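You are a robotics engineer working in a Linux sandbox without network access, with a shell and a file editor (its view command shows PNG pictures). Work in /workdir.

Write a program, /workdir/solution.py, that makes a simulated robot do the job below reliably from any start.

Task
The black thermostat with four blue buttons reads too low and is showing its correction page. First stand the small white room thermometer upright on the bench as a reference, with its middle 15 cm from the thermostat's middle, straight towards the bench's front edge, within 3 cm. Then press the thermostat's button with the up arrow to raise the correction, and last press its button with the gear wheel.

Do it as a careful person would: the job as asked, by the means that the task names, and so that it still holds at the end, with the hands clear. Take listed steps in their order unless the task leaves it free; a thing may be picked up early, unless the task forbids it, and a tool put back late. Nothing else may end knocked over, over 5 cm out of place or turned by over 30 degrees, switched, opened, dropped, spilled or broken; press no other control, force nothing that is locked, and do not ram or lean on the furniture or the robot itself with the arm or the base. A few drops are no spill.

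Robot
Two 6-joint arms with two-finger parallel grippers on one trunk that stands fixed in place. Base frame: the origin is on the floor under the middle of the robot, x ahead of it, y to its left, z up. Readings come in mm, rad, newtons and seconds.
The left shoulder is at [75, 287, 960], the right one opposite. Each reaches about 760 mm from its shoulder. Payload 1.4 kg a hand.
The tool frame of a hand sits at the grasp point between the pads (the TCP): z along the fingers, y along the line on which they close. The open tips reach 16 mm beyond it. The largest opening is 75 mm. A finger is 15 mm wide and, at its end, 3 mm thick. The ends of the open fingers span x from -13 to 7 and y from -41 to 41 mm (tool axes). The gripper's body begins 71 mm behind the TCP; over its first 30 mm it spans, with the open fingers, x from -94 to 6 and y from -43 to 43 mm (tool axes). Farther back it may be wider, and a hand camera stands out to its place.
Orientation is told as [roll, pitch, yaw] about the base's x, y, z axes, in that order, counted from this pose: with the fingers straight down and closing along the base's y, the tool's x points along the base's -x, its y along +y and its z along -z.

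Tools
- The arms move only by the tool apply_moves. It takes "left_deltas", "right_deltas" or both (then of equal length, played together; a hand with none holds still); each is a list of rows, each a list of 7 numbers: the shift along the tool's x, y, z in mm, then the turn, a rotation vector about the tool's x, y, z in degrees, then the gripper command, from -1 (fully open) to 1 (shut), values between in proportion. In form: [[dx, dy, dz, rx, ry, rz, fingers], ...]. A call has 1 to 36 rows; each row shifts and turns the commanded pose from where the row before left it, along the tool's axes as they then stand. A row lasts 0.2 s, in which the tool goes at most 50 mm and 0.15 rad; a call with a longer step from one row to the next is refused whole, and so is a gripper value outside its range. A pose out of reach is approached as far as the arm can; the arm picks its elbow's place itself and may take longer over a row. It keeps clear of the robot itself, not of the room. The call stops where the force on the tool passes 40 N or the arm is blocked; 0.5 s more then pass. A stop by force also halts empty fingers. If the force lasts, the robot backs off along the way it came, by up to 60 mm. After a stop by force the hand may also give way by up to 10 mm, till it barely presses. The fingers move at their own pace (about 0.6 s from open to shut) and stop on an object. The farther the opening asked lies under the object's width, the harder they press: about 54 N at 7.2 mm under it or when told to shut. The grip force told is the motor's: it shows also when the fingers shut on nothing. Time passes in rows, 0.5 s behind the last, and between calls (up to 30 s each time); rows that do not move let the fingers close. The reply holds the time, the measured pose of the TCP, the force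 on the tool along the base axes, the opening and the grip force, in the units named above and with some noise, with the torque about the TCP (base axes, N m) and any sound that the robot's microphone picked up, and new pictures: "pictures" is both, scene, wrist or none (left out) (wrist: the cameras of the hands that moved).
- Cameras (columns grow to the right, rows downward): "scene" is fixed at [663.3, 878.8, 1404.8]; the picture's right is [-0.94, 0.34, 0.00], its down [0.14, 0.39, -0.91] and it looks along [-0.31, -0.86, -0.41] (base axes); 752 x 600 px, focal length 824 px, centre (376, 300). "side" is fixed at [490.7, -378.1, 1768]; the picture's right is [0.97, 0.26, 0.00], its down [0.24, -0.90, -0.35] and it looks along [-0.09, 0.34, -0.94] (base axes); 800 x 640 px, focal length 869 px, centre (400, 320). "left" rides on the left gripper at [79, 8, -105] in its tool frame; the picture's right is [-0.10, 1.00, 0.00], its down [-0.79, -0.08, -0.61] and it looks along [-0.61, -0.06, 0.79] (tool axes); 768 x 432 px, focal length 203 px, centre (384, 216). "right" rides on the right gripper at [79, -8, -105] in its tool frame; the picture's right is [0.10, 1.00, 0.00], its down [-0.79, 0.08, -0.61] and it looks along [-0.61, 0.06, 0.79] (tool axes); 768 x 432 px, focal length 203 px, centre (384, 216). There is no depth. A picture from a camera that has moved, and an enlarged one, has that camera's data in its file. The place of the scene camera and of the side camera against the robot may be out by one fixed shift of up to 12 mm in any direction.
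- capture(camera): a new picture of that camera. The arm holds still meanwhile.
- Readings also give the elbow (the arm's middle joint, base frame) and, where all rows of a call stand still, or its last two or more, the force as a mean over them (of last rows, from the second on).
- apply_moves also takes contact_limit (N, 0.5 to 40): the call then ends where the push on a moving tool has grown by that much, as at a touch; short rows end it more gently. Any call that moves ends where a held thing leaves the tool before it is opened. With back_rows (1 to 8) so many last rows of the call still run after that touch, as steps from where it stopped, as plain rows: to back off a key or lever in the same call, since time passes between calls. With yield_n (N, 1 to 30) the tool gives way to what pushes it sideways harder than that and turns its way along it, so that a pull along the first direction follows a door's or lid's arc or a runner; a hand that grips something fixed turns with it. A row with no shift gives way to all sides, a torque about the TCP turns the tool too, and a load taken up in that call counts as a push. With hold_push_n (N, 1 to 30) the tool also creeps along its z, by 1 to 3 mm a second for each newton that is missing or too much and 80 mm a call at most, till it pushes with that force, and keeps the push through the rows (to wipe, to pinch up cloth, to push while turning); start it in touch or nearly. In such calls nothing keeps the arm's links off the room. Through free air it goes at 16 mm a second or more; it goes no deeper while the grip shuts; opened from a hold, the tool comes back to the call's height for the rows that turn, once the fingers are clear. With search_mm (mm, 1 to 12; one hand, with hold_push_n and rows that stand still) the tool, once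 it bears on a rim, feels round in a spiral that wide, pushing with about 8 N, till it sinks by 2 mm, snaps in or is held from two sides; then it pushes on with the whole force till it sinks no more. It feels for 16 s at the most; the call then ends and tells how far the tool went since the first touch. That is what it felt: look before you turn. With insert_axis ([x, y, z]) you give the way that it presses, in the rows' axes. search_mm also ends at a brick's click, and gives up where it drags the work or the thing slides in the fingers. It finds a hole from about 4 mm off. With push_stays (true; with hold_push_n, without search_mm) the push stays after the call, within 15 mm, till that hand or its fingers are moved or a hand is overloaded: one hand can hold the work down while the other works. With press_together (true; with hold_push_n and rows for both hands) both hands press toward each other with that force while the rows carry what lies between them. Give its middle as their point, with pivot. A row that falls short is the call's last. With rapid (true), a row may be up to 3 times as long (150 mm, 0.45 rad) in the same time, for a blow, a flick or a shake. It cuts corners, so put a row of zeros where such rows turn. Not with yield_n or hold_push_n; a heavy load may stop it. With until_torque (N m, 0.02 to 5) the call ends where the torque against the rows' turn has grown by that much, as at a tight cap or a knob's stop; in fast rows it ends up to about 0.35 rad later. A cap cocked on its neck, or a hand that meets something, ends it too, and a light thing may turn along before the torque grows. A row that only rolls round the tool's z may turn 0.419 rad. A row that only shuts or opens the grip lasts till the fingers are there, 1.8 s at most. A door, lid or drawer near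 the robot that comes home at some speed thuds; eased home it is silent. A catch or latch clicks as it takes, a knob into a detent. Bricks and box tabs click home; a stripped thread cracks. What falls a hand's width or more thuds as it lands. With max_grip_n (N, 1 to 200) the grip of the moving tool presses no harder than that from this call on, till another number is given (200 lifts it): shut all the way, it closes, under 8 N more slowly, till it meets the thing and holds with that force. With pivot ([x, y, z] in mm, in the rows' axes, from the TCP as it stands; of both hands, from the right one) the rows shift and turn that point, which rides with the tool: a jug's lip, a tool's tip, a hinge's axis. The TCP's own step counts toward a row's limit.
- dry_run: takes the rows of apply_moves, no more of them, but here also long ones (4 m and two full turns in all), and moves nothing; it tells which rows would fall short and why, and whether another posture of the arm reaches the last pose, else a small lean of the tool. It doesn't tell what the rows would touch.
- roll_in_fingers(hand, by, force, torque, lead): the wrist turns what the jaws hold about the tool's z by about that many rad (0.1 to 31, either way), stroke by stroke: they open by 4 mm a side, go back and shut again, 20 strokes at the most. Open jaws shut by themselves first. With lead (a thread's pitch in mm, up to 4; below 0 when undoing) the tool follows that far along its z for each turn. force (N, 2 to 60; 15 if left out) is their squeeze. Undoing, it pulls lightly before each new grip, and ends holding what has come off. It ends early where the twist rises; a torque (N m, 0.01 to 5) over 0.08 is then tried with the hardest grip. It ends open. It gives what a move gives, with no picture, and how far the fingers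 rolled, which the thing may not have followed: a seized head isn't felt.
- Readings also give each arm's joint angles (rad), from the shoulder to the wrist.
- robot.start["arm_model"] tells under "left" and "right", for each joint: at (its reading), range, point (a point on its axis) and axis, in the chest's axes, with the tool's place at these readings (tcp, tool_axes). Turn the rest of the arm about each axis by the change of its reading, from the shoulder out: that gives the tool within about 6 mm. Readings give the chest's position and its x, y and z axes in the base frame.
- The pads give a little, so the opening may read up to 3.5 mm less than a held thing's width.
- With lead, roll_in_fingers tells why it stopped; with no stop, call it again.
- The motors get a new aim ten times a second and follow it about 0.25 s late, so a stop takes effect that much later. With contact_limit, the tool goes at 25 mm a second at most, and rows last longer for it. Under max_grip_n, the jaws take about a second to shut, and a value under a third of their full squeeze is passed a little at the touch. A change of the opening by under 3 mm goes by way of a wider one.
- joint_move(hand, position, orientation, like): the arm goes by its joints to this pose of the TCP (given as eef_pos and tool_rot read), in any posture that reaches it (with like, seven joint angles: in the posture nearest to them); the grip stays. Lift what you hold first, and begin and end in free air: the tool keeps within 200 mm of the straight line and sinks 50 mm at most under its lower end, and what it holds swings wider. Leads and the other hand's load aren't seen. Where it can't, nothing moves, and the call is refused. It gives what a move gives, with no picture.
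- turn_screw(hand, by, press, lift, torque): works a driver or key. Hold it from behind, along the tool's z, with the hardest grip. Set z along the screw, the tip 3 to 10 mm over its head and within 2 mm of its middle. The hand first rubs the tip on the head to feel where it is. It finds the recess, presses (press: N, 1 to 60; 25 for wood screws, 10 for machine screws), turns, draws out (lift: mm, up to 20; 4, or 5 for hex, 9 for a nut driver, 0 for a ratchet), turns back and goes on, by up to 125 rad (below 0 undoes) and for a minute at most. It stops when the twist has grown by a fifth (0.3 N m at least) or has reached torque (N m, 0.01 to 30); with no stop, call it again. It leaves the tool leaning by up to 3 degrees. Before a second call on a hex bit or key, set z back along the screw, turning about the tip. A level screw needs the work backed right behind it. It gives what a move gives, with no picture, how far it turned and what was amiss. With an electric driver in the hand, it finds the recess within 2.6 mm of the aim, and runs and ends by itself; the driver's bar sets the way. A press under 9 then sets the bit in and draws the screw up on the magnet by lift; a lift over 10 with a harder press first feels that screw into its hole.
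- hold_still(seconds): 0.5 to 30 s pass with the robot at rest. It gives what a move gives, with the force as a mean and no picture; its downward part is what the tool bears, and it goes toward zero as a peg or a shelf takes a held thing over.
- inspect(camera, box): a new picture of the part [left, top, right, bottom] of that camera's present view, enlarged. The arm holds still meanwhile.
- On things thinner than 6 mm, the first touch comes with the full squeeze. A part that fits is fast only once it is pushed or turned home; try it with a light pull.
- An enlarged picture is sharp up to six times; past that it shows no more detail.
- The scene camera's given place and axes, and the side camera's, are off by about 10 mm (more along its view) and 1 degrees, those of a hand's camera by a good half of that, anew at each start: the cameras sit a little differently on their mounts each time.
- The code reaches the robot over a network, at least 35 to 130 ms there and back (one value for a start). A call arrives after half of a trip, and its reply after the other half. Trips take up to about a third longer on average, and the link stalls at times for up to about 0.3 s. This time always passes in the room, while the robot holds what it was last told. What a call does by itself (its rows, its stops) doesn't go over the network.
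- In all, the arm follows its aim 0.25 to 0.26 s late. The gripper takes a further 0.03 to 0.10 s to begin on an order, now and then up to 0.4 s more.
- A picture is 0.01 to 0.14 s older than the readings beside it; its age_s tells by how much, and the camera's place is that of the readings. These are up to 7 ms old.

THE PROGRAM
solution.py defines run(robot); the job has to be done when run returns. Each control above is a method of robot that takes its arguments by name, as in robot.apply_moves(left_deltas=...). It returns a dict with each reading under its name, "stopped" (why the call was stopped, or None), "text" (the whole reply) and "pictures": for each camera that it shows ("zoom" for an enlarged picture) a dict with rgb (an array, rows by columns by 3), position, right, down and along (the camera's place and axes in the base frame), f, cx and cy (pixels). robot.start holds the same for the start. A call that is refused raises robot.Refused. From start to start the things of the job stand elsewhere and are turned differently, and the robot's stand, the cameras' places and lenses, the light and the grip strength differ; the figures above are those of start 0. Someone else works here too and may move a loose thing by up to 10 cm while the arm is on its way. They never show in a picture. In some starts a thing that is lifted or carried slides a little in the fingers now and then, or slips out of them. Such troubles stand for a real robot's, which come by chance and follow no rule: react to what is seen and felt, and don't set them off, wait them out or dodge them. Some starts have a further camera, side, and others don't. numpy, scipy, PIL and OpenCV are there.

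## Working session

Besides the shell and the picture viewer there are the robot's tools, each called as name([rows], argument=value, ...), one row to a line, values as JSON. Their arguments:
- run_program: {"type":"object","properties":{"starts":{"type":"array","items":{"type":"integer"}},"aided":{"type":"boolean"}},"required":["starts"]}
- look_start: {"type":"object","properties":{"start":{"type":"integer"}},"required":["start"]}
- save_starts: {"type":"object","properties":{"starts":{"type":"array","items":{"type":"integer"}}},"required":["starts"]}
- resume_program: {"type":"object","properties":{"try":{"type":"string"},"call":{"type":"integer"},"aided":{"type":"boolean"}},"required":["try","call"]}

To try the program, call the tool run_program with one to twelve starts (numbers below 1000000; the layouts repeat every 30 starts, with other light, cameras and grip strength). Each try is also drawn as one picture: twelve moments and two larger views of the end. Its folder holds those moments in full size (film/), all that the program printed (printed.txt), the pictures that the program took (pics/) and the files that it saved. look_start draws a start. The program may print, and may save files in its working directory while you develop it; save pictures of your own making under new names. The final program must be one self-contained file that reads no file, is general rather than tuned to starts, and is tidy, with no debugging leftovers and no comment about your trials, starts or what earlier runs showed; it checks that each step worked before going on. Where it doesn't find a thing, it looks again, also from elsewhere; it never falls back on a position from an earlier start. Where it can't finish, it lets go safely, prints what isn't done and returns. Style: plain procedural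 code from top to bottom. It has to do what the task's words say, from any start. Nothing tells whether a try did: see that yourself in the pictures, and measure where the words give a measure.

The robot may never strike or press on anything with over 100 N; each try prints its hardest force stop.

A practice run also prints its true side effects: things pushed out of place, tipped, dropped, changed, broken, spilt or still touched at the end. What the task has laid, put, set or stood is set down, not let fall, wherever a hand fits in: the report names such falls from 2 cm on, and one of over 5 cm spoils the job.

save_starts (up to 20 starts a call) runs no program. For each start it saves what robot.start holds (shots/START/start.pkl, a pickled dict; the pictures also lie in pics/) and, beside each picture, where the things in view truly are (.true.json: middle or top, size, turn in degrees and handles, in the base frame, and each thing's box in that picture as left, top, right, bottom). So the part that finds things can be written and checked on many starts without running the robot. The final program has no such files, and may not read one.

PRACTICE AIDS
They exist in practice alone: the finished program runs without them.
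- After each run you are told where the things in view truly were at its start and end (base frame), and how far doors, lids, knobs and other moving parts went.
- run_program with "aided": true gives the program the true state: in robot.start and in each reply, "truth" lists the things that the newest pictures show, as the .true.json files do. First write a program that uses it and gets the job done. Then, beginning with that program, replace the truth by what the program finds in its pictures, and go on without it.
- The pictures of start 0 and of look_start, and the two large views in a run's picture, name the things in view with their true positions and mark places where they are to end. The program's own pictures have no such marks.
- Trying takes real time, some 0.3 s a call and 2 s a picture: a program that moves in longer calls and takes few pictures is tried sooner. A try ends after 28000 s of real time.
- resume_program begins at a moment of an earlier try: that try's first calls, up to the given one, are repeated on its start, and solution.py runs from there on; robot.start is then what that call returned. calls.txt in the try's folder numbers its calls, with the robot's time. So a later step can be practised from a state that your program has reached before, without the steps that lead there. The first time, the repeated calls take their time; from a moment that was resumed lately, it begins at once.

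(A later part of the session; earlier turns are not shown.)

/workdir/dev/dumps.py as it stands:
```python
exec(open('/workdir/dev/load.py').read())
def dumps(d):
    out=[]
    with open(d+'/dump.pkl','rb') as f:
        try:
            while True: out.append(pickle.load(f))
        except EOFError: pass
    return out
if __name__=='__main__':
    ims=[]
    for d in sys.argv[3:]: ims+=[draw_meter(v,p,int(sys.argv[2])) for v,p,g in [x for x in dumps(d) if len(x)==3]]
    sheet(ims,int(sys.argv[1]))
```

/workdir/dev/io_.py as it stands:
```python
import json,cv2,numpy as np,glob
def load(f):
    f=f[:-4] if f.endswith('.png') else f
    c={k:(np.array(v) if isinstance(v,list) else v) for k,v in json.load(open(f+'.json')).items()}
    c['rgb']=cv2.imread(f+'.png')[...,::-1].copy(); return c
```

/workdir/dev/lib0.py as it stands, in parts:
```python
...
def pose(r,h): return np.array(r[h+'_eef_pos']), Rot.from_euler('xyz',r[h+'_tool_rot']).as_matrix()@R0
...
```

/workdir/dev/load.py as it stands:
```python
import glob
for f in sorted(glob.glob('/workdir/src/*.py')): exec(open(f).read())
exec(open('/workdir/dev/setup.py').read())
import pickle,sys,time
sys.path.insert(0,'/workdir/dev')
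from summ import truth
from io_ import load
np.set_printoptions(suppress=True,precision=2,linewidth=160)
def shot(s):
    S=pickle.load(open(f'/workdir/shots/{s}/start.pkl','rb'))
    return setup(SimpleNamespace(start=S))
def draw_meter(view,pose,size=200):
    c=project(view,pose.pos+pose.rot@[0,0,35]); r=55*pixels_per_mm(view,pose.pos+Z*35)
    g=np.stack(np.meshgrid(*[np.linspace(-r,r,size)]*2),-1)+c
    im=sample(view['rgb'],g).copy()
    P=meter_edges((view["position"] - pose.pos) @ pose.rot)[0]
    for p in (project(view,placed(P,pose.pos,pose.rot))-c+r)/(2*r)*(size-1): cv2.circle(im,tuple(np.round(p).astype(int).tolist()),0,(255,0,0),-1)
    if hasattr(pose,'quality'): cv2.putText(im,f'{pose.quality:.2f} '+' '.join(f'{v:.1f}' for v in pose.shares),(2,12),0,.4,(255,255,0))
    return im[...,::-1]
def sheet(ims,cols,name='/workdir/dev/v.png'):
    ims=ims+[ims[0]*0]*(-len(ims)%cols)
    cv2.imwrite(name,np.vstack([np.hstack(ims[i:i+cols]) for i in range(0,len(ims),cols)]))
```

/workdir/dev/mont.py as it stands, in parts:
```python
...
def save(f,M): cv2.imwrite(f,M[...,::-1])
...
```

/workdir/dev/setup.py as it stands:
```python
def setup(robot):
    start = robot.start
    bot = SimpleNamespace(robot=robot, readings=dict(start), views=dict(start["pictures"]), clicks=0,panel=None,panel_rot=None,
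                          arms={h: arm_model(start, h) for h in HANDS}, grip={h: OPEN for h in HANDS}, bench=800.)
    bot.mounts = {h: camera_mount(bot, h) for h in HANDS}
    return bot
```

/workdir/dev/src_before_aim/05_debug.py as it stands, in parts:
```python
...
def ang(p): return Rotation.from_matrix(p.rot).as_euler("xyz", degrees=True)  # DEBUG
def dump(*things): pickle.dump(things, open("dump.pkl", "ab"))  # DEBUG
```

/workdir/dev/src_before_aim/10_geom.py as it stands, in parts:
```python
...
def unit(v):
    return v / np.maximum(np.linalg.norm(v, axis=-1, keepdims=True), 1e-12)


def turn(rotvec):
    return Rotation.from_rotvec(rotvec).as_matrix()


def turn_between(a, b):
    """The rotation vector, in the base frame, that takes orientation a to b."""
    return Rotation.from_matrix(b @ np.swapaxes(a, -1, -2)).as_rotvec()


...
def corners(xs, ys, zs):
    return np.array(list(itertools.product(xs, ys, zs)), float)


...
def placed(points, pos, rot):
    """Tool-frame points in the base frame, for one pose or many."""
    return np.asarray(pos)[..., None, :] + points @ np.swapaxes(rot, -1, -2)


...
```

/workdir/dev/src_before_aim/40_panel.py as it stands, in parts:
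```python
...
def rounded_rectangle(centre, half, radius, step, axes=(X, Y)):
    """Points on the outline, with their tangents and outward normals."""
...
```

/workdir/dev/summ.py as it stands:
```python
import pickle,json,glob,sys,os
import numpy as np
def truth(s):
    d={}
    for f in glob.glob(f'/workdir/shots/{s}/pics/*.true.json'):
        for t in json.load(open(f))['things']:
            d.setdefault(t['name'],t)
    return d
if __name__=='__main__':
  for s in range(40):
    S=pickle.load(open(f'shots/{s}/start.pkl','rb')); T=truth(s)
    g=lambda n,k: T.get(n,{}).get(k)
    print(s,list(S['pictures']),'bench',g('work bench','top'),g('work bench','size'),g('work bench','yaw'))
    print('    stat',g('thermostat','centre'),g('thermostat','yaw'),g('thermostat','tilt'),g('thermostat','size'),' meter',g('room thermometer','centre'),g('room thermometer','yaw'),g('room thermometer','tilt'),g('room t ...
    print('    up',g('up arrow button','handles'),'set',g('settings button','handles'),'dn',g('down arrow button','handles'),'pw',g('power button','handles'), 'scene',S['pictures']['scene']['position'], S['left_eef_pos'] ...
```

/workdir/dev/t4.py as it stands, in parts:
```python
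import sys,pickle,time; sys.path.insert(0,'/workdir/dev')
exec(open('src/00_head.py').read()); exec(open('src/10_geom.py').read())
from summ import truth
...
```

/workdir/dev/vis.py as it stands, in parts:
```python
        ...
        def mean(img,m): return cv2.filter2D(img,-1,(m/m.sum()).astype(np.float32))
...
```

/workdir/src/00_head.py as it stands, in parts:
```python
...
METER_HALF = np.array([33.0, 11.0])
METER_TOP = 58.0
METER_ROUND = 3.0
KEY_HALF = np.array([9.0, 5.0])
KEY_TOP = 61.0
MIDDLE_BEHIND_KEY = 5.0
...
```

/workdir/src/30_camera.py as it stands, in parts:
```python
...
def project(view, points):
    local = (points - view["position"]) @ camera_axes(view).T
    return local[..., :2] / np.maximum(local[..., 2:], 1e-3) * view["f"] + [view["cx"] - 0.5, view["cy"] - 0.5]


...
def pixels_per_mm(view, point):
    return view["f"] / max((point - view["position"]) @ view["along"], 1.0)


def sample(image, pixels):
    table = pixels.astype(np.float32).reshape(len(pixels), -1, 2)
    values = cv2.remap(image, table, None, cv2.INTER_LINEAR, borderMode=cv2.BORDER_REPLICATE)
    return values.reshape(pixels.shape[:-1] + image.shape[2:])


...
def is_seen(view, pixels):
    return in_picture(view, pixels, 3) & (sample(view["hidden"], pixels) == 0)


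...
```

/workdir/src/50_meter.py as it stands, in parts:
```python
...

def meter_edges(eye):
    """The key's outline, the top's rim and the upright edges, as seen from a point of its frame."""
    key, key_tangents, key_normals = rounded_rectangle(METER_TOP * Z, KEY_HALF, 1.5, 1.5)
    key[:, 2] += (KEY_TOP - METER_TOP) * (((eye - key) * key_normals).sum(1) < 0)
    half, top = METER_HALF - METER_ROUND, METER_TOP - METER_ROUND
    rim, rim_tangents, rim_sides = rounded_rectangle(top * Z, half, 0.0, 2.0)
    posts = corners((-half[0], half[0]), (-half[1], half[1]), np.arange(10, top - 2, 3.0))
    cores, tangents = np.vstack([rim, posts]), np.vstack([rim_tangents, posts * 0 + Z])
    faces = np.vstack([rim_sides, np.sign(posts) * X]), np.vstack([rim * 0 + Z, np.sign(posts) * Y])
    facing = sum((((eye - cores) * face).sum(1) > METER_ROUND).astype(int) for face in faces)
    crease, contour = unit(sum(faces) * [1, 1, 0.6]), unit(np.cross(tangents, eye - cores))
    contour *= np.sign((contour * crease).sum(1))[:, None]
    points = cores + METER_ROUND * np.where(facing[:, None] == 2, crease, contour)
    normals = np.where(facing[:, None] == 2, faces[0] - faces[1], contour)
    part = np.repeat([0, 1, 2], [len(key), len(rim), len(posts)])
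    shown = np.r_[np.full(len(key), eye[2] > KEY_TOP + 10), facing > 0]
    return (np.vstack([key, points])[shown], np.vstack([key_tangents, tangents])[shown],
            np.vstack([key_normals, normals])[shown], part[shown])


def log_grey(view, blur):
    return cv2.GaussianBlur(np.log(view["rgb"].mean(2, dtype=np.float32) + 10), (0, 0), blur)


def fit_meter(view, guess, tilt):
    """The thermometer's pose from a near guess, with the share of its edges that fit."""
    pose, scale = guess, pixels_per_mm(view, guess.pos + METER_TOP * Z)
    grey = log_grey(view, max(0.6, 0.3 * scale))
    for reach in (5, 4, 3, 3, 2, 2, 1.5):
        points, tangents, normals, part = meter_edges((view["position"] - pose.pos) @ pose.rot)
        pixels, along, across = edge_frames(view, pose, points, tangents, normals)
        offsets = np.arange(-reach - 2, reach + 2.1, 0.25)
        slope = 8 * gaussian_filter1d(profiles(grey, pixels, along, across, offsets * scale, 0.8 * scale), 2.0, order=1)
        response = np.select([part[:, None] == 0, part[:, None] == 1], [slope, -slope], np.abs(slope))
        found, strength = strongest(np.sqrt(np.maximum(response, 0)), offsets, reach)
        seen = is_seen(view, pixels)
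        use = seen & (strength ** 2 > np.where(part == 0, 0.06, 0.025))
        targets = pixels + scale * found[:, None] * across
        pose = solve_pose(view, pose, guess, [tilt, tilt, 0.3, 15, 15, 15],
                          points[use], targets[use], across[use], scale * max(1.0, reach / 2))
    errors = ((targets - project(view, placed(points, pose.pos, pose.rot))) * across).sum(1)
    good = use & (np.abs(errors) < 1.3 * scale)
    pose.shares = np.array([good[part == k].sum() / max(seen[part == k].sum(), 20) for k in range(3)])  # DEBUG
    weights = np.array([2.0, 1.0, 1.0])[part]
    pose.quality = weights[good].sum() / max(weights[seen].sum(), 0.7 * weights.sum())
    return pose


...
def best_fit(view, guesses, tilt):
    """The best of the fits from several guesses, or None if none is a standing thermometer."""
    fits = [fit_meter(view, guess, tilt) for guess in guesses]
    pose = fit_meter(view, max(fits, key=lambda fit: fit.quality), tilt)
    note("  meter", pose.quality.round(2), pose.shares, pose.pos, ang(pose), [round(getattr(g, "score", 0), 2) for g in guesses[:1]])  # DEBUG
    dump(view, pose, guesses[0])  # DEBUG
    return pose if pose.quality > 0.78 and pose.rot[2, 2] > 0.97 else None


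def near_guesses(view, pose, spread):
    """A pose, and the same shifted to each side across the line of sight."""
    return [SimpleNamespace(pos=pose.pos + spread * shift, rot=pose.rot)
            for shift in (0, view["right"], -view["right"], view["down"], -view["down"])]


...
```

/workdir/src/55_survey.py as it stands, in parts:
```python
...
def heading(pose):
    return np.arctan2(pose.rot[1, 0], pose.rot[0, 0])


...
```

View /workdir/runs/044_start23/film.png

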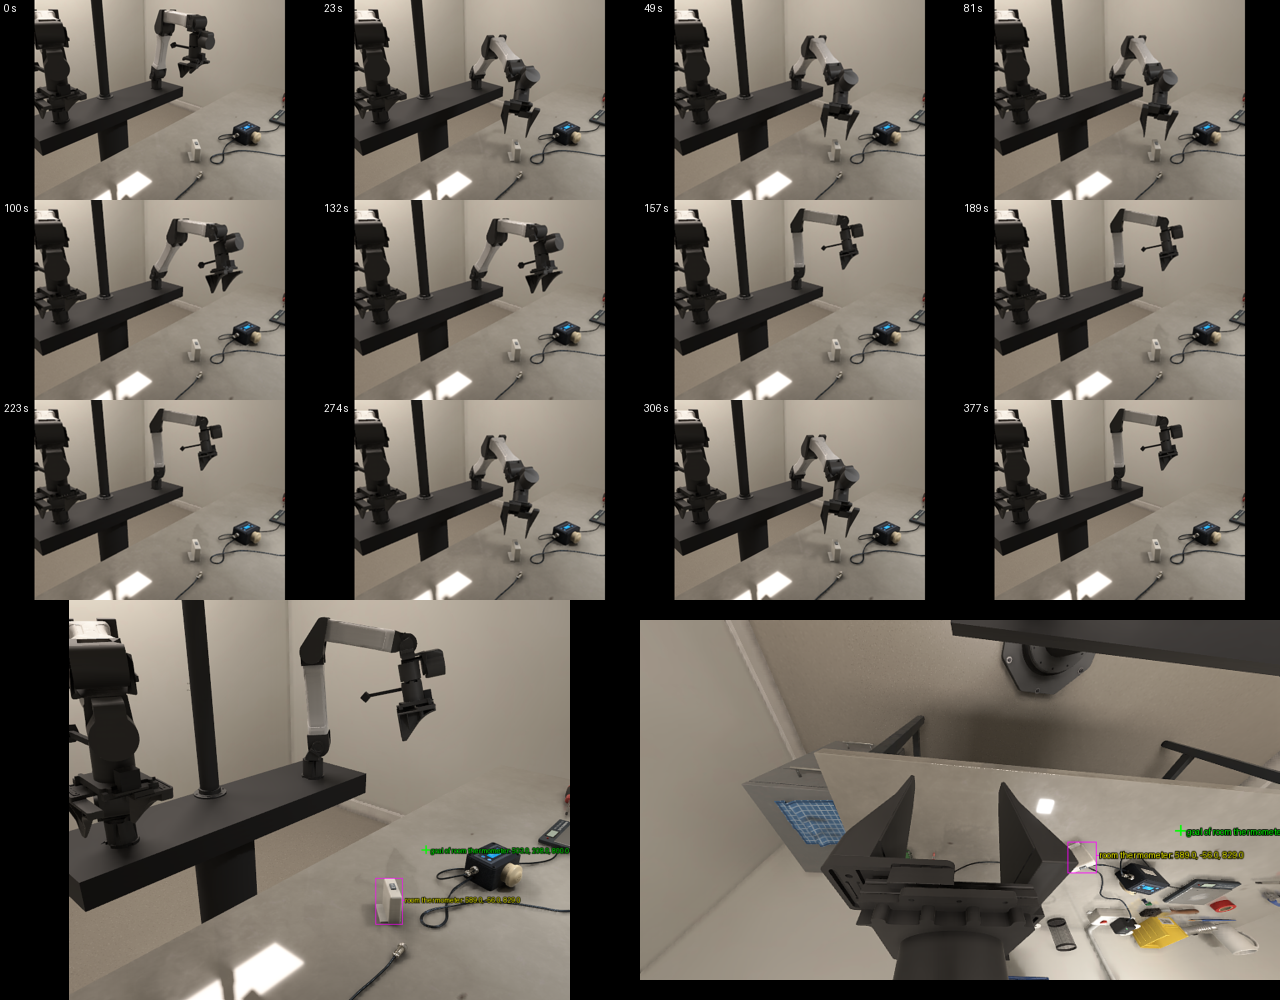

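```bash
cd /workdir; grep -E "bend|meter 0.[6-9]|round|carry left" runs/044_start23/log.txt | cut -c1-110 | sed -n 7,40p; cat > dev/t.py <<'EOF'
exec(open('/workdir/dev/dumps.py').read().split("if __name__")[0])
D=[x for x in dumps('/workdir/runs/044_start23') if len(x)==3 and isinstance(x[0],dict)]
sheet([draw_meter(D[1][0],D[1][1],400),draw_meter(D[2][0],D[2][2],400),draw_meter(D[3][0],D[3][1],400)],3)
from PIL import Image
a=Image.open('/workdir/dev/v.png'); b=Image.open('/workdir/runs/044_start23/film.png').crop((420,835,580,865)).resize((640,120),Image.BICUBIC)
o=Image.new('RGB',(1200,520)); o.paste(a,(0,0)); o.paste(b,(0,400)); o.save('/workdir/dev/v.png')
EOF
python3 dev/t.py
```

```text
  meter 0.69 [0.58 0.84 0.6 ] [587.14 -48.92 812.01] [ -3.58  -0.92 130.59] [0]
  meter 0.99 [1.   1.   0.96] [580.02 -36.32 781.42] [  1.18  -1.41 136.3 ] [0]
  carry left 1.61 [ 0. 40.  0.] 0.3 25.0
  bend left [-2.94  6.04 -3.23]
  bend left [-8.23  6.05 -1.26]
  carry left 1.23 [ 0. 50.  0.] 0.31 14.0
  meter 0.61 [0.24 0.87 0.82] [580.44 -38.56 805.83] [ -4.8   -0.9  122.36] [0]
  meter 0.7 [0.58 0.84 0.63] [584.51 -49.79 811.78] [ -1.58  -1.7  130.69] [0]
  meter 0.98 [1.   1.   0.93] [580.03 -36.23 781.57] [  1.04  -1.46 136.33] [0]
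  carry left 1.62 [ 0. 40.  0.] 0.3 25.0
  bend left [-2.94  6.2  -3.2 ]
  bend left [-8.4   6.15 -1.2 ]
  carry left 1.25 [ 0. 50.  0.] 0.32 14.0
  meter 0.69 [0.58 0.83 0.6 ] [583.99 -48.92 812.63] [ -0.96  -1.68 131.4 ] [0]
  meter 0.98 [1.   1.   0.91] [579.99 -36.16 781.58] [  1.02  -1.52 136.25] [0]
  carry left 1.62 [ 0. 40.  0.] 0.3 25.0
  bend left [-2.84  6.13 -3.18]
  meter 0.99 [0.97 1.   1.  ] [594.57 -73.56 802.65] [  1.9    5.61 129.49] [0]
  bend left [-8.4   6.16 -1.13]
  carry left 1.26 [ 0. 50.  0.] 0.32 14.0
  meter 0.7 [0.58 0.87 0.6 ] [587.54 -52.66 811.8 ] [ -1.74  -0.85 130.65] [0]
  meter 0.98 [1.   1.   0.93] [580.09 -36.19 781.3 ] [  1.08  -1.49 136.27] [0]
  carry left 1.62 [ 0. 40.  0.] 0.3 25.0
  bend left [-2.96  6.11 -3.32]
  meter 0.99 [0.97 1.   1.  ] [594.98 -72.97 802.86] [  1.94   5.5  129.72] [0]
  bend left [-8.44  6.07 -1.32]
  carry left 1.25 [ 0. 50.  0.] 0.32 14.0
  meter 0.69 [0.61 0.8  0.63] [585.97 -50.95 811.72] [ -1.92  -1.18 130.15] [0]
  meter 0.97 [1.   1.   0.89] [579.9  -36.15 782.21] [  0.84  -1.49 136.18] [0]
  carry left 1.61 [ 0. 40.  0.] 0.3 25.0
  bend left [-2.87  6.16 -3.27]
  meter 0.99 [0.97 1.   1.  ] [595.22 -73.21 802.41] [  2.02   5.67 129.63] [0]
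  bend left [-8.52  6.12 -1.2 ]
  carry left 1.25 [ 0. 50.  0.] 0.32 14.0
```

View /workdir/dev/v.png

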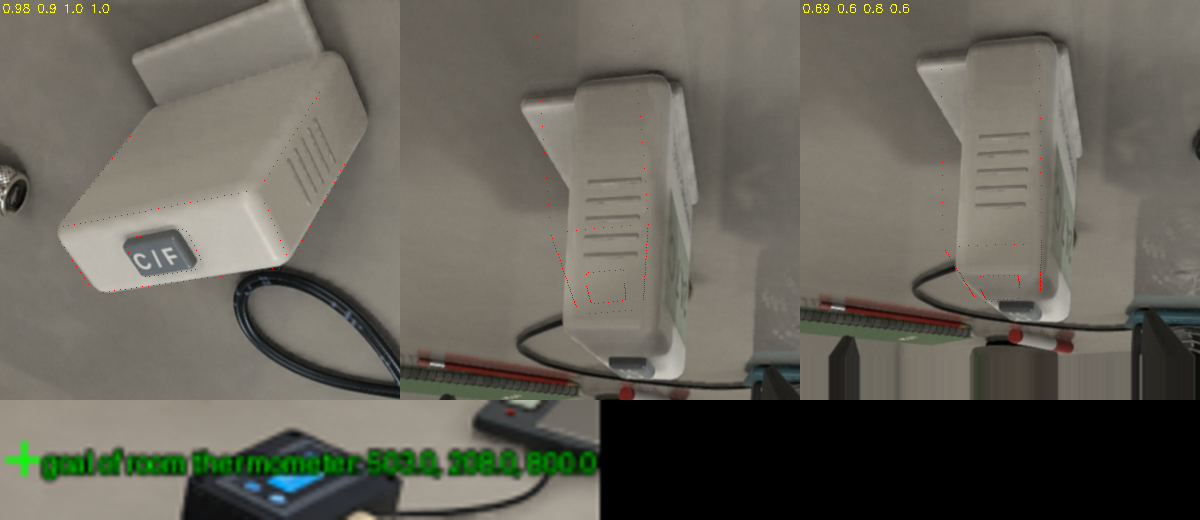

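```bash
cd /workdir; grep -B6 '^MISS' runs/044_start17/log.txt | grep -E "bend|PANEL|MISS|meter" | cut -c1-120; cat > dev/t.py <<'EOF'
exec(open('/workdir/dev/dumps.py').read().split("if __name__")[0])
note=dump=lambda *a:None
D=[x for x in dumps('/workdir/runs/044_start17') if len(x)==3 and isinstance(x[0],dict)]
ims=[draw_meter(v,p,400) for v,p,g in D[-2:]]
D=[x for x in dumps('/workdir/runs/044_start23') if len(x)==3 and isinstance(x[0],dict)]
v,p,g=D[2]
t=time.time()
G=[SimpleNamespace(pos=g.pos+a*v['right']+b*v['down'],rot=g.rot) for a in range(-32,33,8) for b in range(-32,33,8)]
F=[fit_meter(v,q,.03) for q in G]
print(time.time()-t); print(np.array([f.quality for f in F]).reshape(9,9))
b=max(F,key=lambda f:f.quality)
for k in range(4):
    b=fit_meter(v,b,.03); print(b.quality,b.pos,ang(b),g.pos,ang(g))
ims.append(draw_meter(v,b,400))
sheet(ims,3)
EOF
python3 dev/t.py
```

```text
PANEL side [645.65 191.71 860.23] [ 2.63  1.06 -5.41] goal [486.97 203.96 803.23]
  bend left [-1.19  0.2  -0.21]
PANEL left [636.07 181.22 862.05] [ 2.63  1.06 -5.41] goal [477.38 193.47 805.05]
  meter 0.89 [1.   0.82 0.84] [480.29 192.97 799.34] [ -0.87  -0.43 153.38] [0]
MISS [ 0.67 -5.96 -0.  ] [-0.87 -0.43] 1.0
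PANEL side [645.39 191.34 860.41] [ 1.61  1.96 -5.75] goal [484.22 201.02 803.41]
  bend left [ 0.72  0.88 -0.49]
PANEL left [631.41 173.81 860.59] [ 1.61  1.96 -5.75] goal [470.25 183.49 803.59]
  meter 0.98 [1.   0.97 0.96] [474.83 185.08 801.17] [  0.62   0.37 153.2 ] [0]
MISS [ 2.28 -2.14 -0.  ] [0.62 0.37] 1.0
PANEL side [645.65 191.   862.34] [ 1.61  1.93 -5.68] goal [484.52 200.71 805.34]
  bend left [ 0.6   0.98 -0.41]
PANEL left [632.27 174.27 861.5 ] [ 1.61  1.93 -5.68] goal [471.14 183.98 804.5 ]
  meter 0.95 [1.   0.91 0.93] [475.1  181.78 809.98] [  5.09   3.91 156.26] [0]
MISS [ 0.4  -0.45  0.  ] [5.09 3.91] 1.0
2.3450205326080322
[[0.28 0.15 0.15 0.15 0.14 0.06 0.68 0.72 0.43]
 [0.41 0.33 0.21 0.19 0.25 0.2  0.6  0.7  0.41]
 [0.46 0.47 0.31 0.46 0.28 0.32 0.46 0.66 0.57]
 [0.48 0.4  0.37 0.34 0.35 0.24 0.57 0.62 0.5 ]
 [0.47 0.57 0.52 0.49 0.36 0.4  0.7  0.6  0.81]
 [0.51 0.49 0.41 0.41 0.39 0.49 0.75 0.81 0.65]
 [0.32 0.48 0.49 0.6  0.52 0.25 0.42 0.53 0.61]
 [0.4  0.47 0.3  0.5  0.54 0.42 0.49 0.73 0.68]
 [0.36 0.47 0.33 0.43 0.44 0.39 0.4  0.56 0.52]]
0.8736263736263736 [602.69 -70.87 822.76] [ -3.22  -2.93 126.77] [589.88 -58.75 794.57] [  0.     0.   128.98]
0.8791208791208791 [603.57 -72.16 822.53] [ -3.22  -3.35 126.53] [589.88 -58.75 794.57] [  0.     0.   128.98]
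0.8681318681318682 [603.63 -72.28 822.52] [ -3.19  -3.44 126.49] [589.88 -58.75 794.57] [  0.     0.   128.98]
0.8736263736263736 [603.68 -72.36 822.51] [ -3.18  -3.46 126.47] [589.88 -58.75 794.57] [  0.     0.   128.98]
```

View /workdir/dev/v.png

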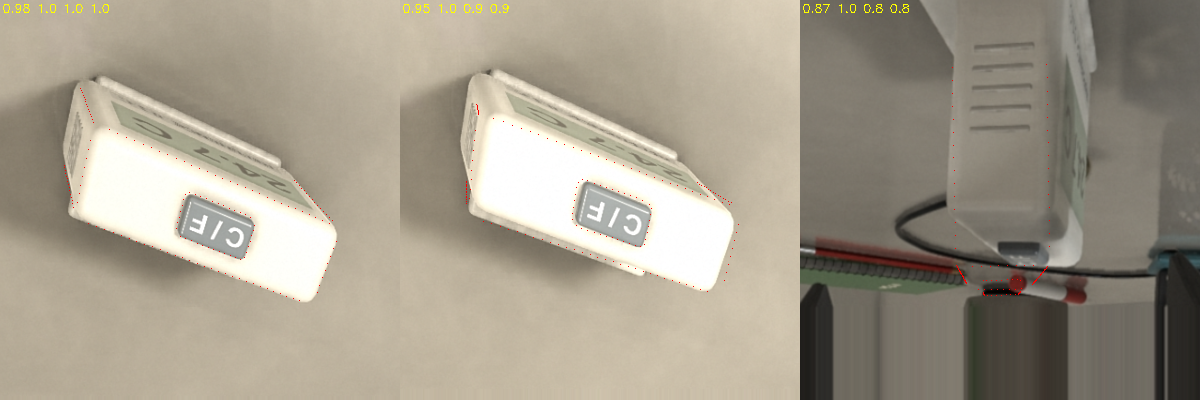

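```bash
cd /workdir; cat > dev/t.py <<'EOF'
exec(open('/workdir/dev/dumps.py').read().split("if __name__")[0])
note=dump=lambda *a:None
ims=[]
for d in sorted(glob.glob('/workdir/runs/022*')+glob.glob('/workdir/runs/044*')+glob.glob('/workdir/runs/021*')):
    D=[x for x in dumps(d) if len(x)==3 and isinstance(x[0],dict) and x[1].quality>.95]
    C=[]
    for v,p,g in D:
        eye=(v['position']-p.pos)@p.rot; side=np.sign(eye[0]); ob=unit(eye-[side*33,0,30])[0]*side
        if ob>.4 and eye[2]>90: C.append((p.quality+ob*.1,v,p,side,ob))
    if not C: continue
    _,v,p,side,ob=max(C,key=lambda c:c[0])
    zz,yy=np.meshgrid(np.arange(64,-6,-.25),np.arange(-18,18,.25),indexing='ij')
    P=np.stack([yy*0+side*33,yy*side,zz],-1)
    px=project(v,p.pos+P@p.rot.T); im=sample(v['rgb'],px).copy(); im[~is_seen(v,px)]//=2
    for z in range(0,61,10): im[int((64-z)*4),:10]=(255,0,0)
    for y in (-11,0,11): im[-10:,int((y+18)*4)]=(255,0,0)
    cv2.putText(im,f'{ob:.2f} {d[-2:]}',(12,12),0,.45,(255,0,0)); ims.append(im[...,::-1])
sheet(ims,8)
EOF
python3 dev/t.py
```

```text
(no output)
```

View /workdir/dev/v.png

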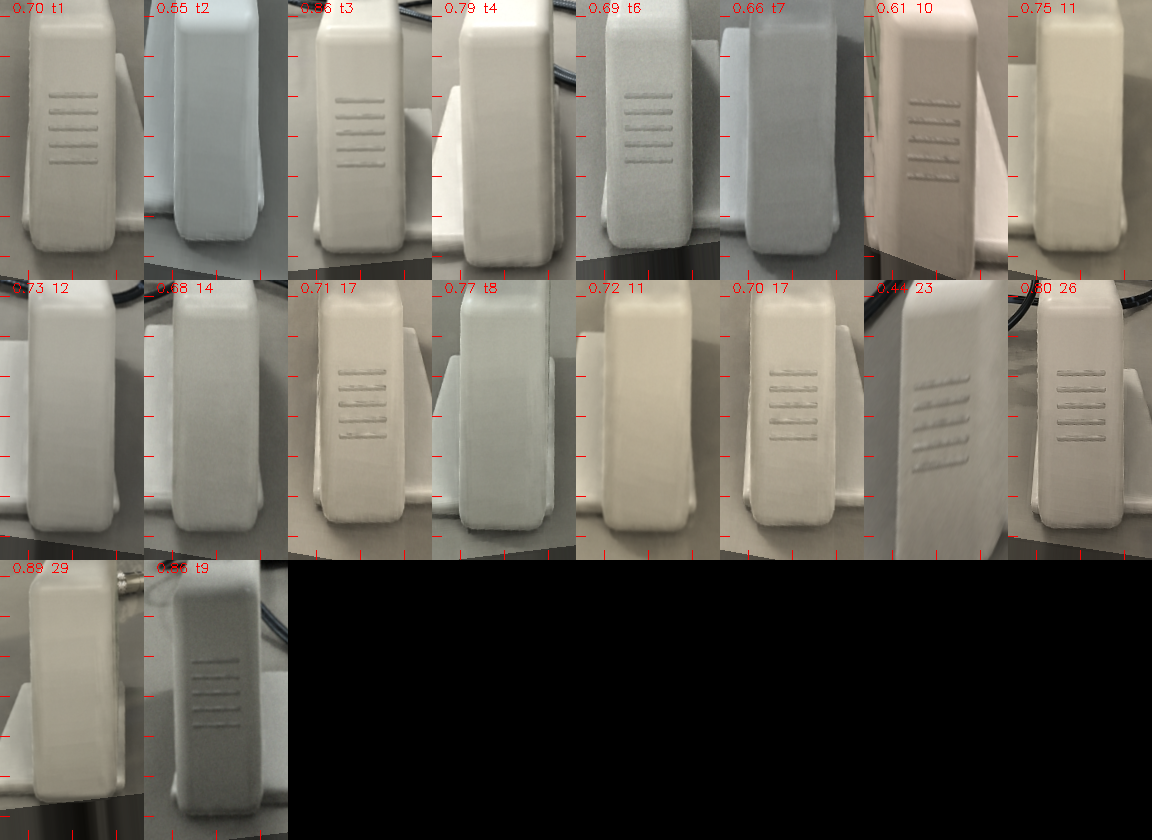

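```bash
cd /workdir; cat > dev/ed.py <<'EOF'
def edit(p,a,b):
    p='/workdir/src/'+p; s=open(p).read(); assert s.count(a)==1,(p,a,s.count(a)); open(p,'w').write(s.replace(a,b))
def cut(p,start,end=None,new=''):
    p='/workdir/src/'+p; s=open(p).read(); i=s.index(start); j=s.index(end,i) if end else len(s); open(p,'w').write(s[:i]+new+s[j:])
EOF
cp src/50_meter.py dev/meter_old.py
python3 - <<'EOF'
exec(open('/workdir/dev/ed.py').read())
cut('50_meter.py','def meter_edges','def log_grey','''def meter_edges(eye):
    """The outlines of the key, the top, the uprights and the ends' feet, seen from a point of its frame."""
    key, key_tangents, key_normals = rounded_rectangle(METER_TOP * Z, KEY_HALF, 1.5, 1.5)
    key[:, 2] += (KEY_TOP - METER_TOP) * (((eye - key) * key_normals).sum(1) < 0)
    half, top = METER_HALF - METER_ROUND, METER_TOP - METER_ROUND
    rim, rim_tangents, rim_sides = rounded_rectangle(top * Z, half, 0.0, 2.0)
    posts = corners((-half[0], half[0]), (-half[1], half[1]), np.arange(10, top - 2, 3.0))
    feet = corners((-half[0], half[0]), np.arange(-7, 8), (METER_ROUND,))
    cores, tangents = np.vstack([rim, posts, feet]), np.vstack([rim_tangents, posts * 0 + Z, feet * 0 + Y])
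    faces = (np.vstack([rim_sides, np.sign(posts) * X, np.sign(feet) * X]),
             np.vstack([rim * 0 + Z, np.sign(posts) * Y, feet * 0 - Z]))
    facing = sum((((eye - cores) * face).sum(1) > METER_ROUND).astype(int) for face in faces)
    crease, contour = unit(sum(faces) * [1, 1, 0.6]), unit(np.cross(tangents, eye - cores))
    contour *= np.sign((contour * crease).sum(1))[:, None]
    points = cores + METER_ROUND * np.where(facing[:, None] == 2, crease, contour)
    normals = np.where(facing[:, None] == 2, faces[0] - faces[1], contour)
    part = np.repeat([0, 1, 2], [len(key), len(rim), len(posts) + len(feet)])
    shown = np.r_[np.full(len(key), True), facing > 0]
    return (np.vstack([key, points])[shown], np.vstack([key_tangents, tangents])[shown],
            np.vstack([key_normals, normals])[shown], part[shown])


''')
EOF
cat > dev/mset.py <<'EOF'
exec(open('/workdir/dev/dumps.py').read().split("if __name__")[0])
S=[]
for d in sorted(glob.glob('/workdir/runs/022*')+glob.glob('/workdir/runs/044*')+glob.glob('/workdir/runs/021*')):
    D=[x for x in dumps(d) if len(x)==3 and isinstance(x[0],dict) and x[1].quality>.78]
    if 'start23' in d: D=D[:2]
    last=None
    for v,p,g in D:
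        if v['position'][2]>1250 or v['position'][2]<p.pos[2]+86: continue
        if last is not None and np.linalg.norm(last-v['position'])<12: continue
        last=v['position']; S.append((d[-12:],v,p))
pickle.dump(S,open('/workdir/dev/mset.pkl','wb')); print(len(S))
EOF
python3 dev/mset.py; cat > dev/t.py <<'EOF'
exec(open('/workdir/dev/load.py').read())
note=dump=lambda *a:None
S=pickle.load(open('/workdir/dev/mset.pkl','rb'))
R=[]
for n,v,p in S:
    g=SimpleNamespace(pos=p.pos+58*p.rot[:,2]-58*Z,rot=turn(Z*heading(p)))
    F=[fit_meter(v,q,.04) for q in near_guesses(v,g,3)+[p]]
    b=fit_meter(v,max(F,key=lambda f:f.quality),.04)
    e=(v['position']-b.pos)@b.rot-[0,0,58]
    R.append(b)
    tops=np.array([f.pos+58*f.rot[:,2] for f in F]); tl=np.degrees([np.linalg.norm(turn_between(f.rot,b.rot)) for f in F])
    if tl.max()>3 or b.quality<.9: print(n,f'el {np.degrees(np.arcsin(unit(e)[2])):.0f} d {np.linalg.norm(e):.0f} q {p.quality:.2f}->{b.quality:.2f}',ang(p)[:2].round(0),ang(b)[:2].round(0),'rot',tl.round(0),'q',np.array([f.quality for f in F]))
pickle.dump(R,open('/workdir/dev/mref.pkl','wb'))
EOF
python3 dev/t.py | cut -c1-170
```

```text
91
s/021_start3 el 79 d 185 q 0.95->1.00 [ 0. -0.] [4. 1.] rot [1. 1. 2. 2. 1. 4.] q [0.91 0.99 0.91 0.91 1.   0.98]
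s/021_start3 el 18 d 150 q 0.99->1.00 [-0.  4.] [-1.  1.] rot [0. 0. 0. 3. 0. 3.] q [1.   1.   1.   0.99 1.   0.99]
s/021_start4 el 22 d 174 q 1.00->0.99 [2. 2.] [1. 4.] rot [0. 0. 0. 4. 0. 0.] q [0.99 0.99 0.99 0.99 0.99 0.99]
s/021_start6 el 17 d 145 q 0.95->0.96 [0. 3.] [0. 3.] rot [0. 0. 0. 0. 3. 0.] q [0.95 0.95 0.95 0.95 0.99 0.95]
/022_start10 el 36 d 237 q 1.00->0.99 [-2. -4.] [0. 2.] rot [5. 0. 5. 7. 5. 8.] q [0.97 0.99 0.97 0.99 0.97 0.99]
/022_start14 el 17 d 120 q 0.81->0.82 [-0. -1.] [-0. -1.] rot [0. 0. 0. 0. 0. 0.] q [0.82 0.82 0.82 0.82 0.82 0.82]
/022_start17 el 16 d 136 q 0.85->0.86 [0. 1.] [0. 1.] rot [0. 0. 0. 0. 0. 0.] q [0.86 0.86 0.86 0.86 0.86 0.86]
s/022_start8 el 18 d 161 q 0.86->0.86 [0. 1.] [1. 0.] rot [1. 1. 0. 1. 1. 1.] q [0.97 0.97 0.86 0.97 0.97 0.97]
/044_start17 el 16 d 135 q 0.85->0.86 [0. 1.] [1. 1.] rot [0. 0. 0. 0. 0. 0.] q [0.86 0.86 0.86 0.86 0.86 0.86]
/044_start23 el 46 d 242 q 0.98->0.98 [2. 5.] [1. 6.] rot [6. 6. 6. 6. 6. 1.] q [0.93 0.93 0.94 0.93 0.94 0.97]
/044_start26 el 31 d 781 q 0.85->0.81 [-3.  0.] [-2. -1.] rot [0. 0. 0. 5. 0. 0.] q [0.82 0.82 0.82 0.62 0.82 0.82]
```

```bash
cd /workdir; cat > dev/t.py <<'EOF'
exec(open('/workdir/dev/load.py').read())
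note=dump=lambda *a:None
S=pickle.load(open('/workdir/dev/mset.pkl','rb'))
def draw(view,pose,size=600,c=None):
    c=project(view,p.pos+p.rot@[0,0,35]); r=50*pixels_per_mm(view,p.pos+Z*35)
    g=np.stack(np.meshgrid(*[np.linspace(-r,r,size)]*2),-1)+c
    im=sample(view['rgb'],g).copy()
    P=meter_edges((view["position"] - pose.pos) @ pose.rot)[0]
    for q in (project(view,placed(P,pose.pos,pose.rot))-c+r)/(2*r)*(size-1): cv2.circle(im,tuple(np.round(q).astype(int).tolist()),1,(255,0,0),-1)
    return im[...,::-1]
n,v,p=[s for s in S if 'start23' in s[0]][0]
g=SimpleNamespace(pos=p.pos+58*p.rot[:,2]-58*Z,rot=turn(Z*heading(p)))
a=fit_meter(v,g,.04); a=fit_meter(v,a,.04); b=fit_meter(v,p,.04)
print(a.pos,ang(a),a.quality,b.pos,ang(b),b.quality)
sheet([draw(v,a),draw(v,b)],2)
EOF
python3 dev/t.py
```

```text
[582.88 -67.73 809.29] [  4.78   1.1  131.69] 1.0 [597.09 -72.37 801.46] [  1.06   5.86 128.74] 0.9716981132075472
```

View /workdir/dev/v.png

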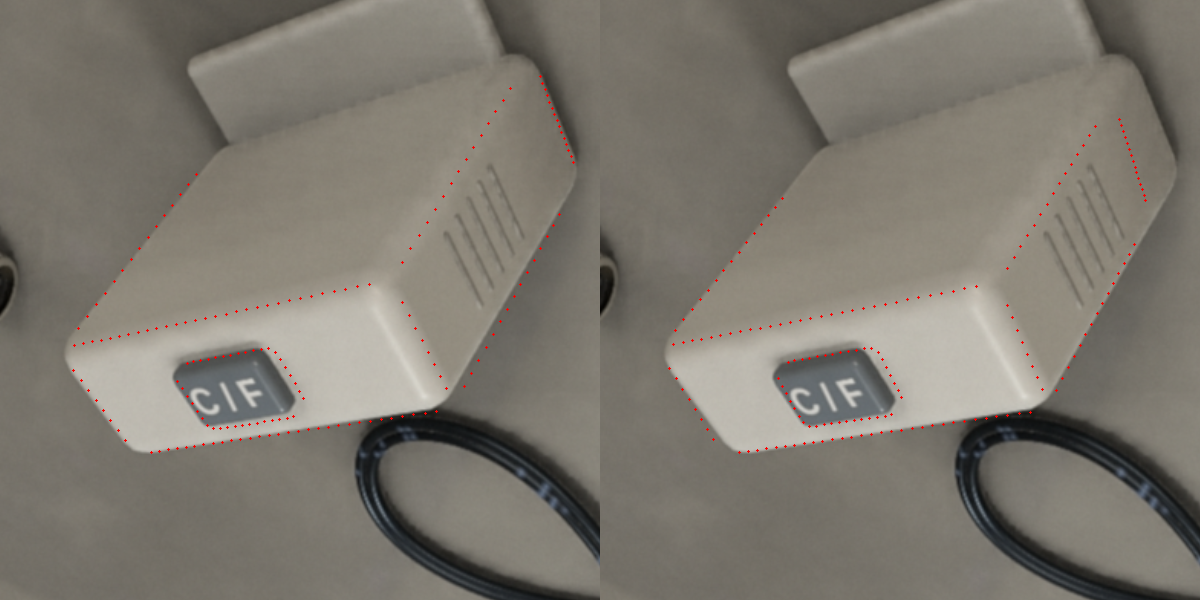

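```bash
cd /workdir; python3 - <<'EOF'
exec(open('/workdir/dev/ed.py').read())
edit('50_meter.py','''    pose.quality = weights[good].sum() / max(weights[seen].sum(), 0.7 * weights.sum())
''','''    total = max(weights[seen].sum(), 0.7 * weights.sum())
    pose.quality = weights[good].sum() / total
    pose.closeness = (weights / (1 + (errors / (0.7 * scale)) ** 2))[use].sum() / total
''')
edit('50_meter.py','key=lambda fit: fit.quality), tilt)','key=lambda fit: fit.closeness), tilt)')
EOF
cat > dev/mcal.py <<'EOF'
src=open('/workdir/src/50_meter.py').read()
exec(open('/workdir/dev/load.py').read())
exec(src.replace('[1, 1, 0.6]','[1, 1, CR]').replace('KEY_HALF, 1.5, 1.5','KEY_HALF, KR, 1.5').replace('(METER_ROUND,))','(METER_ROUND+BOT,))'))
note=dump=lambda *a:None
S=pickle.load(open('/workdir/dev/mset.pkl','rb')); R=pickle.load(open('/workdir/dev/mref.pkl','rb'))
import functools
_lg=log_grey; C={}
def log_grey(view,blur):
    k=id(view)
    if k not in C: C[k]=_lg(view,blur)
    return C[k]
P=dict(hy=11,ROUND=3,kx=9,ky=5,KT=61,CR=.6,KR=1.5,BOT=0,hx=33)
step=dict(hy=.4,ROUND=.7,kx=.4,ky=.4,KT=.5,CR=.25,KR=.6,BOT=.8,hx=.4)
def ev(P,upd=False):
    global METER_HALF,METER_ROUND,KEY_HALF,KEY_TOP,CR,KR,BOT
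    METER_HALF=np.array([P['hx'],P['hy']]);METER_ROUND=P['ROUND'];KEY_HALF=np.array([P['kx'],P['ky']]);KEY_TOP=P['KT'];CR=P['CR'];KR=P['KR'];BOT=P['BOT']
    F=[fit_meter(v,r,.04) for (n,v,p),r in zip(S,R)]
    if upd: R[:]=F
    return np.mean([f.closeness for f in F])
ev(P,True); best=ev(P); print(best)
for it in range(4):
    for k in P:
        for sg in (1,-1):
            Q=dict(P); Q[k]+=sg*step[k]; e=ev(Q)
            if e>best+.0005: P,best=Q,e; break
        else: step[k]*=.6
    ev(P,True); best=ev(P); print(round(best,3),{k:round(v,2) for k,v in P.items()},flush=True)
EOF
timeout 560 python3 dev/mcal.py
```

```text
0.8357975237648202
0.848 {'hy': 11, 'ROUND': 3, 'kx': 9, 'ky': 5, 'KT': 60.5, 'CR': 0.35, 'KR': 1.5, 'BOT': 0, 'hx': 33}
0.851 {'hy': 11, 'ROUND': 3.42, 'kx': 9, 'ky': 5, 'KT': 60.5, 'CR': 0.35, 'KR': 1.86, 'BOT': 0, 'hx': 33}
0.851 {'hy': 11, 'ROUND': 3.42, 'kx': 9, 'ky': 5, 'KT': 60.5, 'CR': 0.35, 'KR': 1.86, 'BOT': 0, 'hx': 33}
0.855 {'hy': 10.91, 'ROUND': 3.42, 'kx': 9.09, 'ky': 5, 'KT': 60.32, 'CR': 0.35, 'KR': 1.86, 'BOT': 0.17, 'hx': 33}
```

```bash
cd /workdir; python3 - <<'EOF'
exec(open('/workdir/dev/ed.py').read())
edit('00_head.py','METER_ROUND = 3.0','METER_ROUND = 3.4')
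edit('00_head.py','KEY_TOP = 61.0','KEY_TOP = 60.4')
edit('50_meter.py','[1, 1, 0.6]','[1, 1, 0.35]')
edit('50_meter.py','KEY_HALF, 1.5, 1.5','KEY_HALF, 1.9, 1.5')
EOF
cat > dev/mwide.py <<'EOF'
exec(open('/workdir/dev/load.py').read())
note=dump=lambda *a:None
S=pickle.load(open('/workdir/dev/mset.pkl','rb')); R=pickle.load(open('/workdir/dev/mref.pkl','rb'))
_lg=log_grey; C={}
def log_grey(view,blur):
    k=id(view)
    if k not in C: C[k]=_lg(view,blur)
    return C[k]
rng=np.random.default_rng(int(sys.argv[1])); top=lambda p:p.pos+45*p.rot[:,2]
res=[]
for i,((n,v,p),r) in enumerate(zip(S,R)):
    if i%2!=int(sys.argv[1])%2 or np.linalg.norm(v['position']-r.pos)>420: continue
    r=fit_meter(v,r,.04)
    e=(v['position']-r.pos)@r.rot-[0,0,58]; el=np.degrees(np.arcsin(unit(e)[2]))
    rot=turn(unit(rng.normal(size=3))*np.radians(4))@r.rot; d=unit(rng.normal(size=3))*rng.uniform(8,28)
    g=SimpleNamespace(pos=top(r)+d-45*rot[:,2],rot=rot)
    a=best_fit(v,near_guesses(v,g,5),.04)
    t=time.time()
    W=[SimpleNamespace(pos=g.pos+x*v['right']+y*v['down'],rot=g.rot) for x in range(-24,25,8) for y in range(-24,25,8)]
    b=best_fit(v,W,.04); t=time.time()-t
    f=lambda q:'none' if q is None else f'{np.linalg.norm(top(q)-top(r)):.0f}mm {np.degrees(np.linalg.norm(turn_between(q.rot,r.rot))):.0f}deg q{q.quality:.2f} c{q.closeness:.2f}'
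    bad=lambda q:q is not None and np.linalg.norm(top(q)-top(r))>5
    res.append((a is None,bad(a),b is None,bad(b)))
    if bad(a) or b is None or bad(b): print(n,f'el {el:.0f} d {np.linalg.norm(e):.0f} off {np.linalg.norm(d):.0f} ref c{r.closeness:.2f} | narrow {f(a)} | wide {f(b)}')
print(len(res),np.sum(res,0),t)
EOF
export OMP_NUM_THREADS=1 OPENBLAS_NUM_THREADS=1; python3 dev/mwide.py 0 > dev/o0.txt & python3 dev/mwide.py 1 > dev/o1.txt; wait; cat dev/o0.txt dev/o1.txt
```

```text
/022_start10 el 35 d 237 off 17 ref c0.78 | narrow none | wide 28mm 7deg q1.00 c0.81
/022_start12 el 74 d 241 off 27 ref c0.85 | narrow none | wide 6mm 7deg q1.00 c0.88
/022_start17 el 54 d 217 off 27 ref c0.90 | narrow none | wide 7mm 5deg q0.93 c0.76
/044_start29 el 13 d 120 off 22 ref c0.71 | narrow none | wide none
46 [29  0  1  3] 0.9939353466033936
/022_start11 el 17 d 156 off 17 ref c0.89 | narrow 25mm 11deg q0.80 c0.56 | wide 0mm 0deg q0.99 c0.89
/044_start11 el 72 d 253 off 22 ref c0.88 | narrow none | wide 7mm 10deg q1.00 c0.89
/044_start17 el 72 d 246 off 14 ref c0.88 | narrow 11mm 8deg q0.92 c0.69 | wide 0mm 0deg q0.98 c0.87
44 [26  2  0  1] 1.0173962116241455
```

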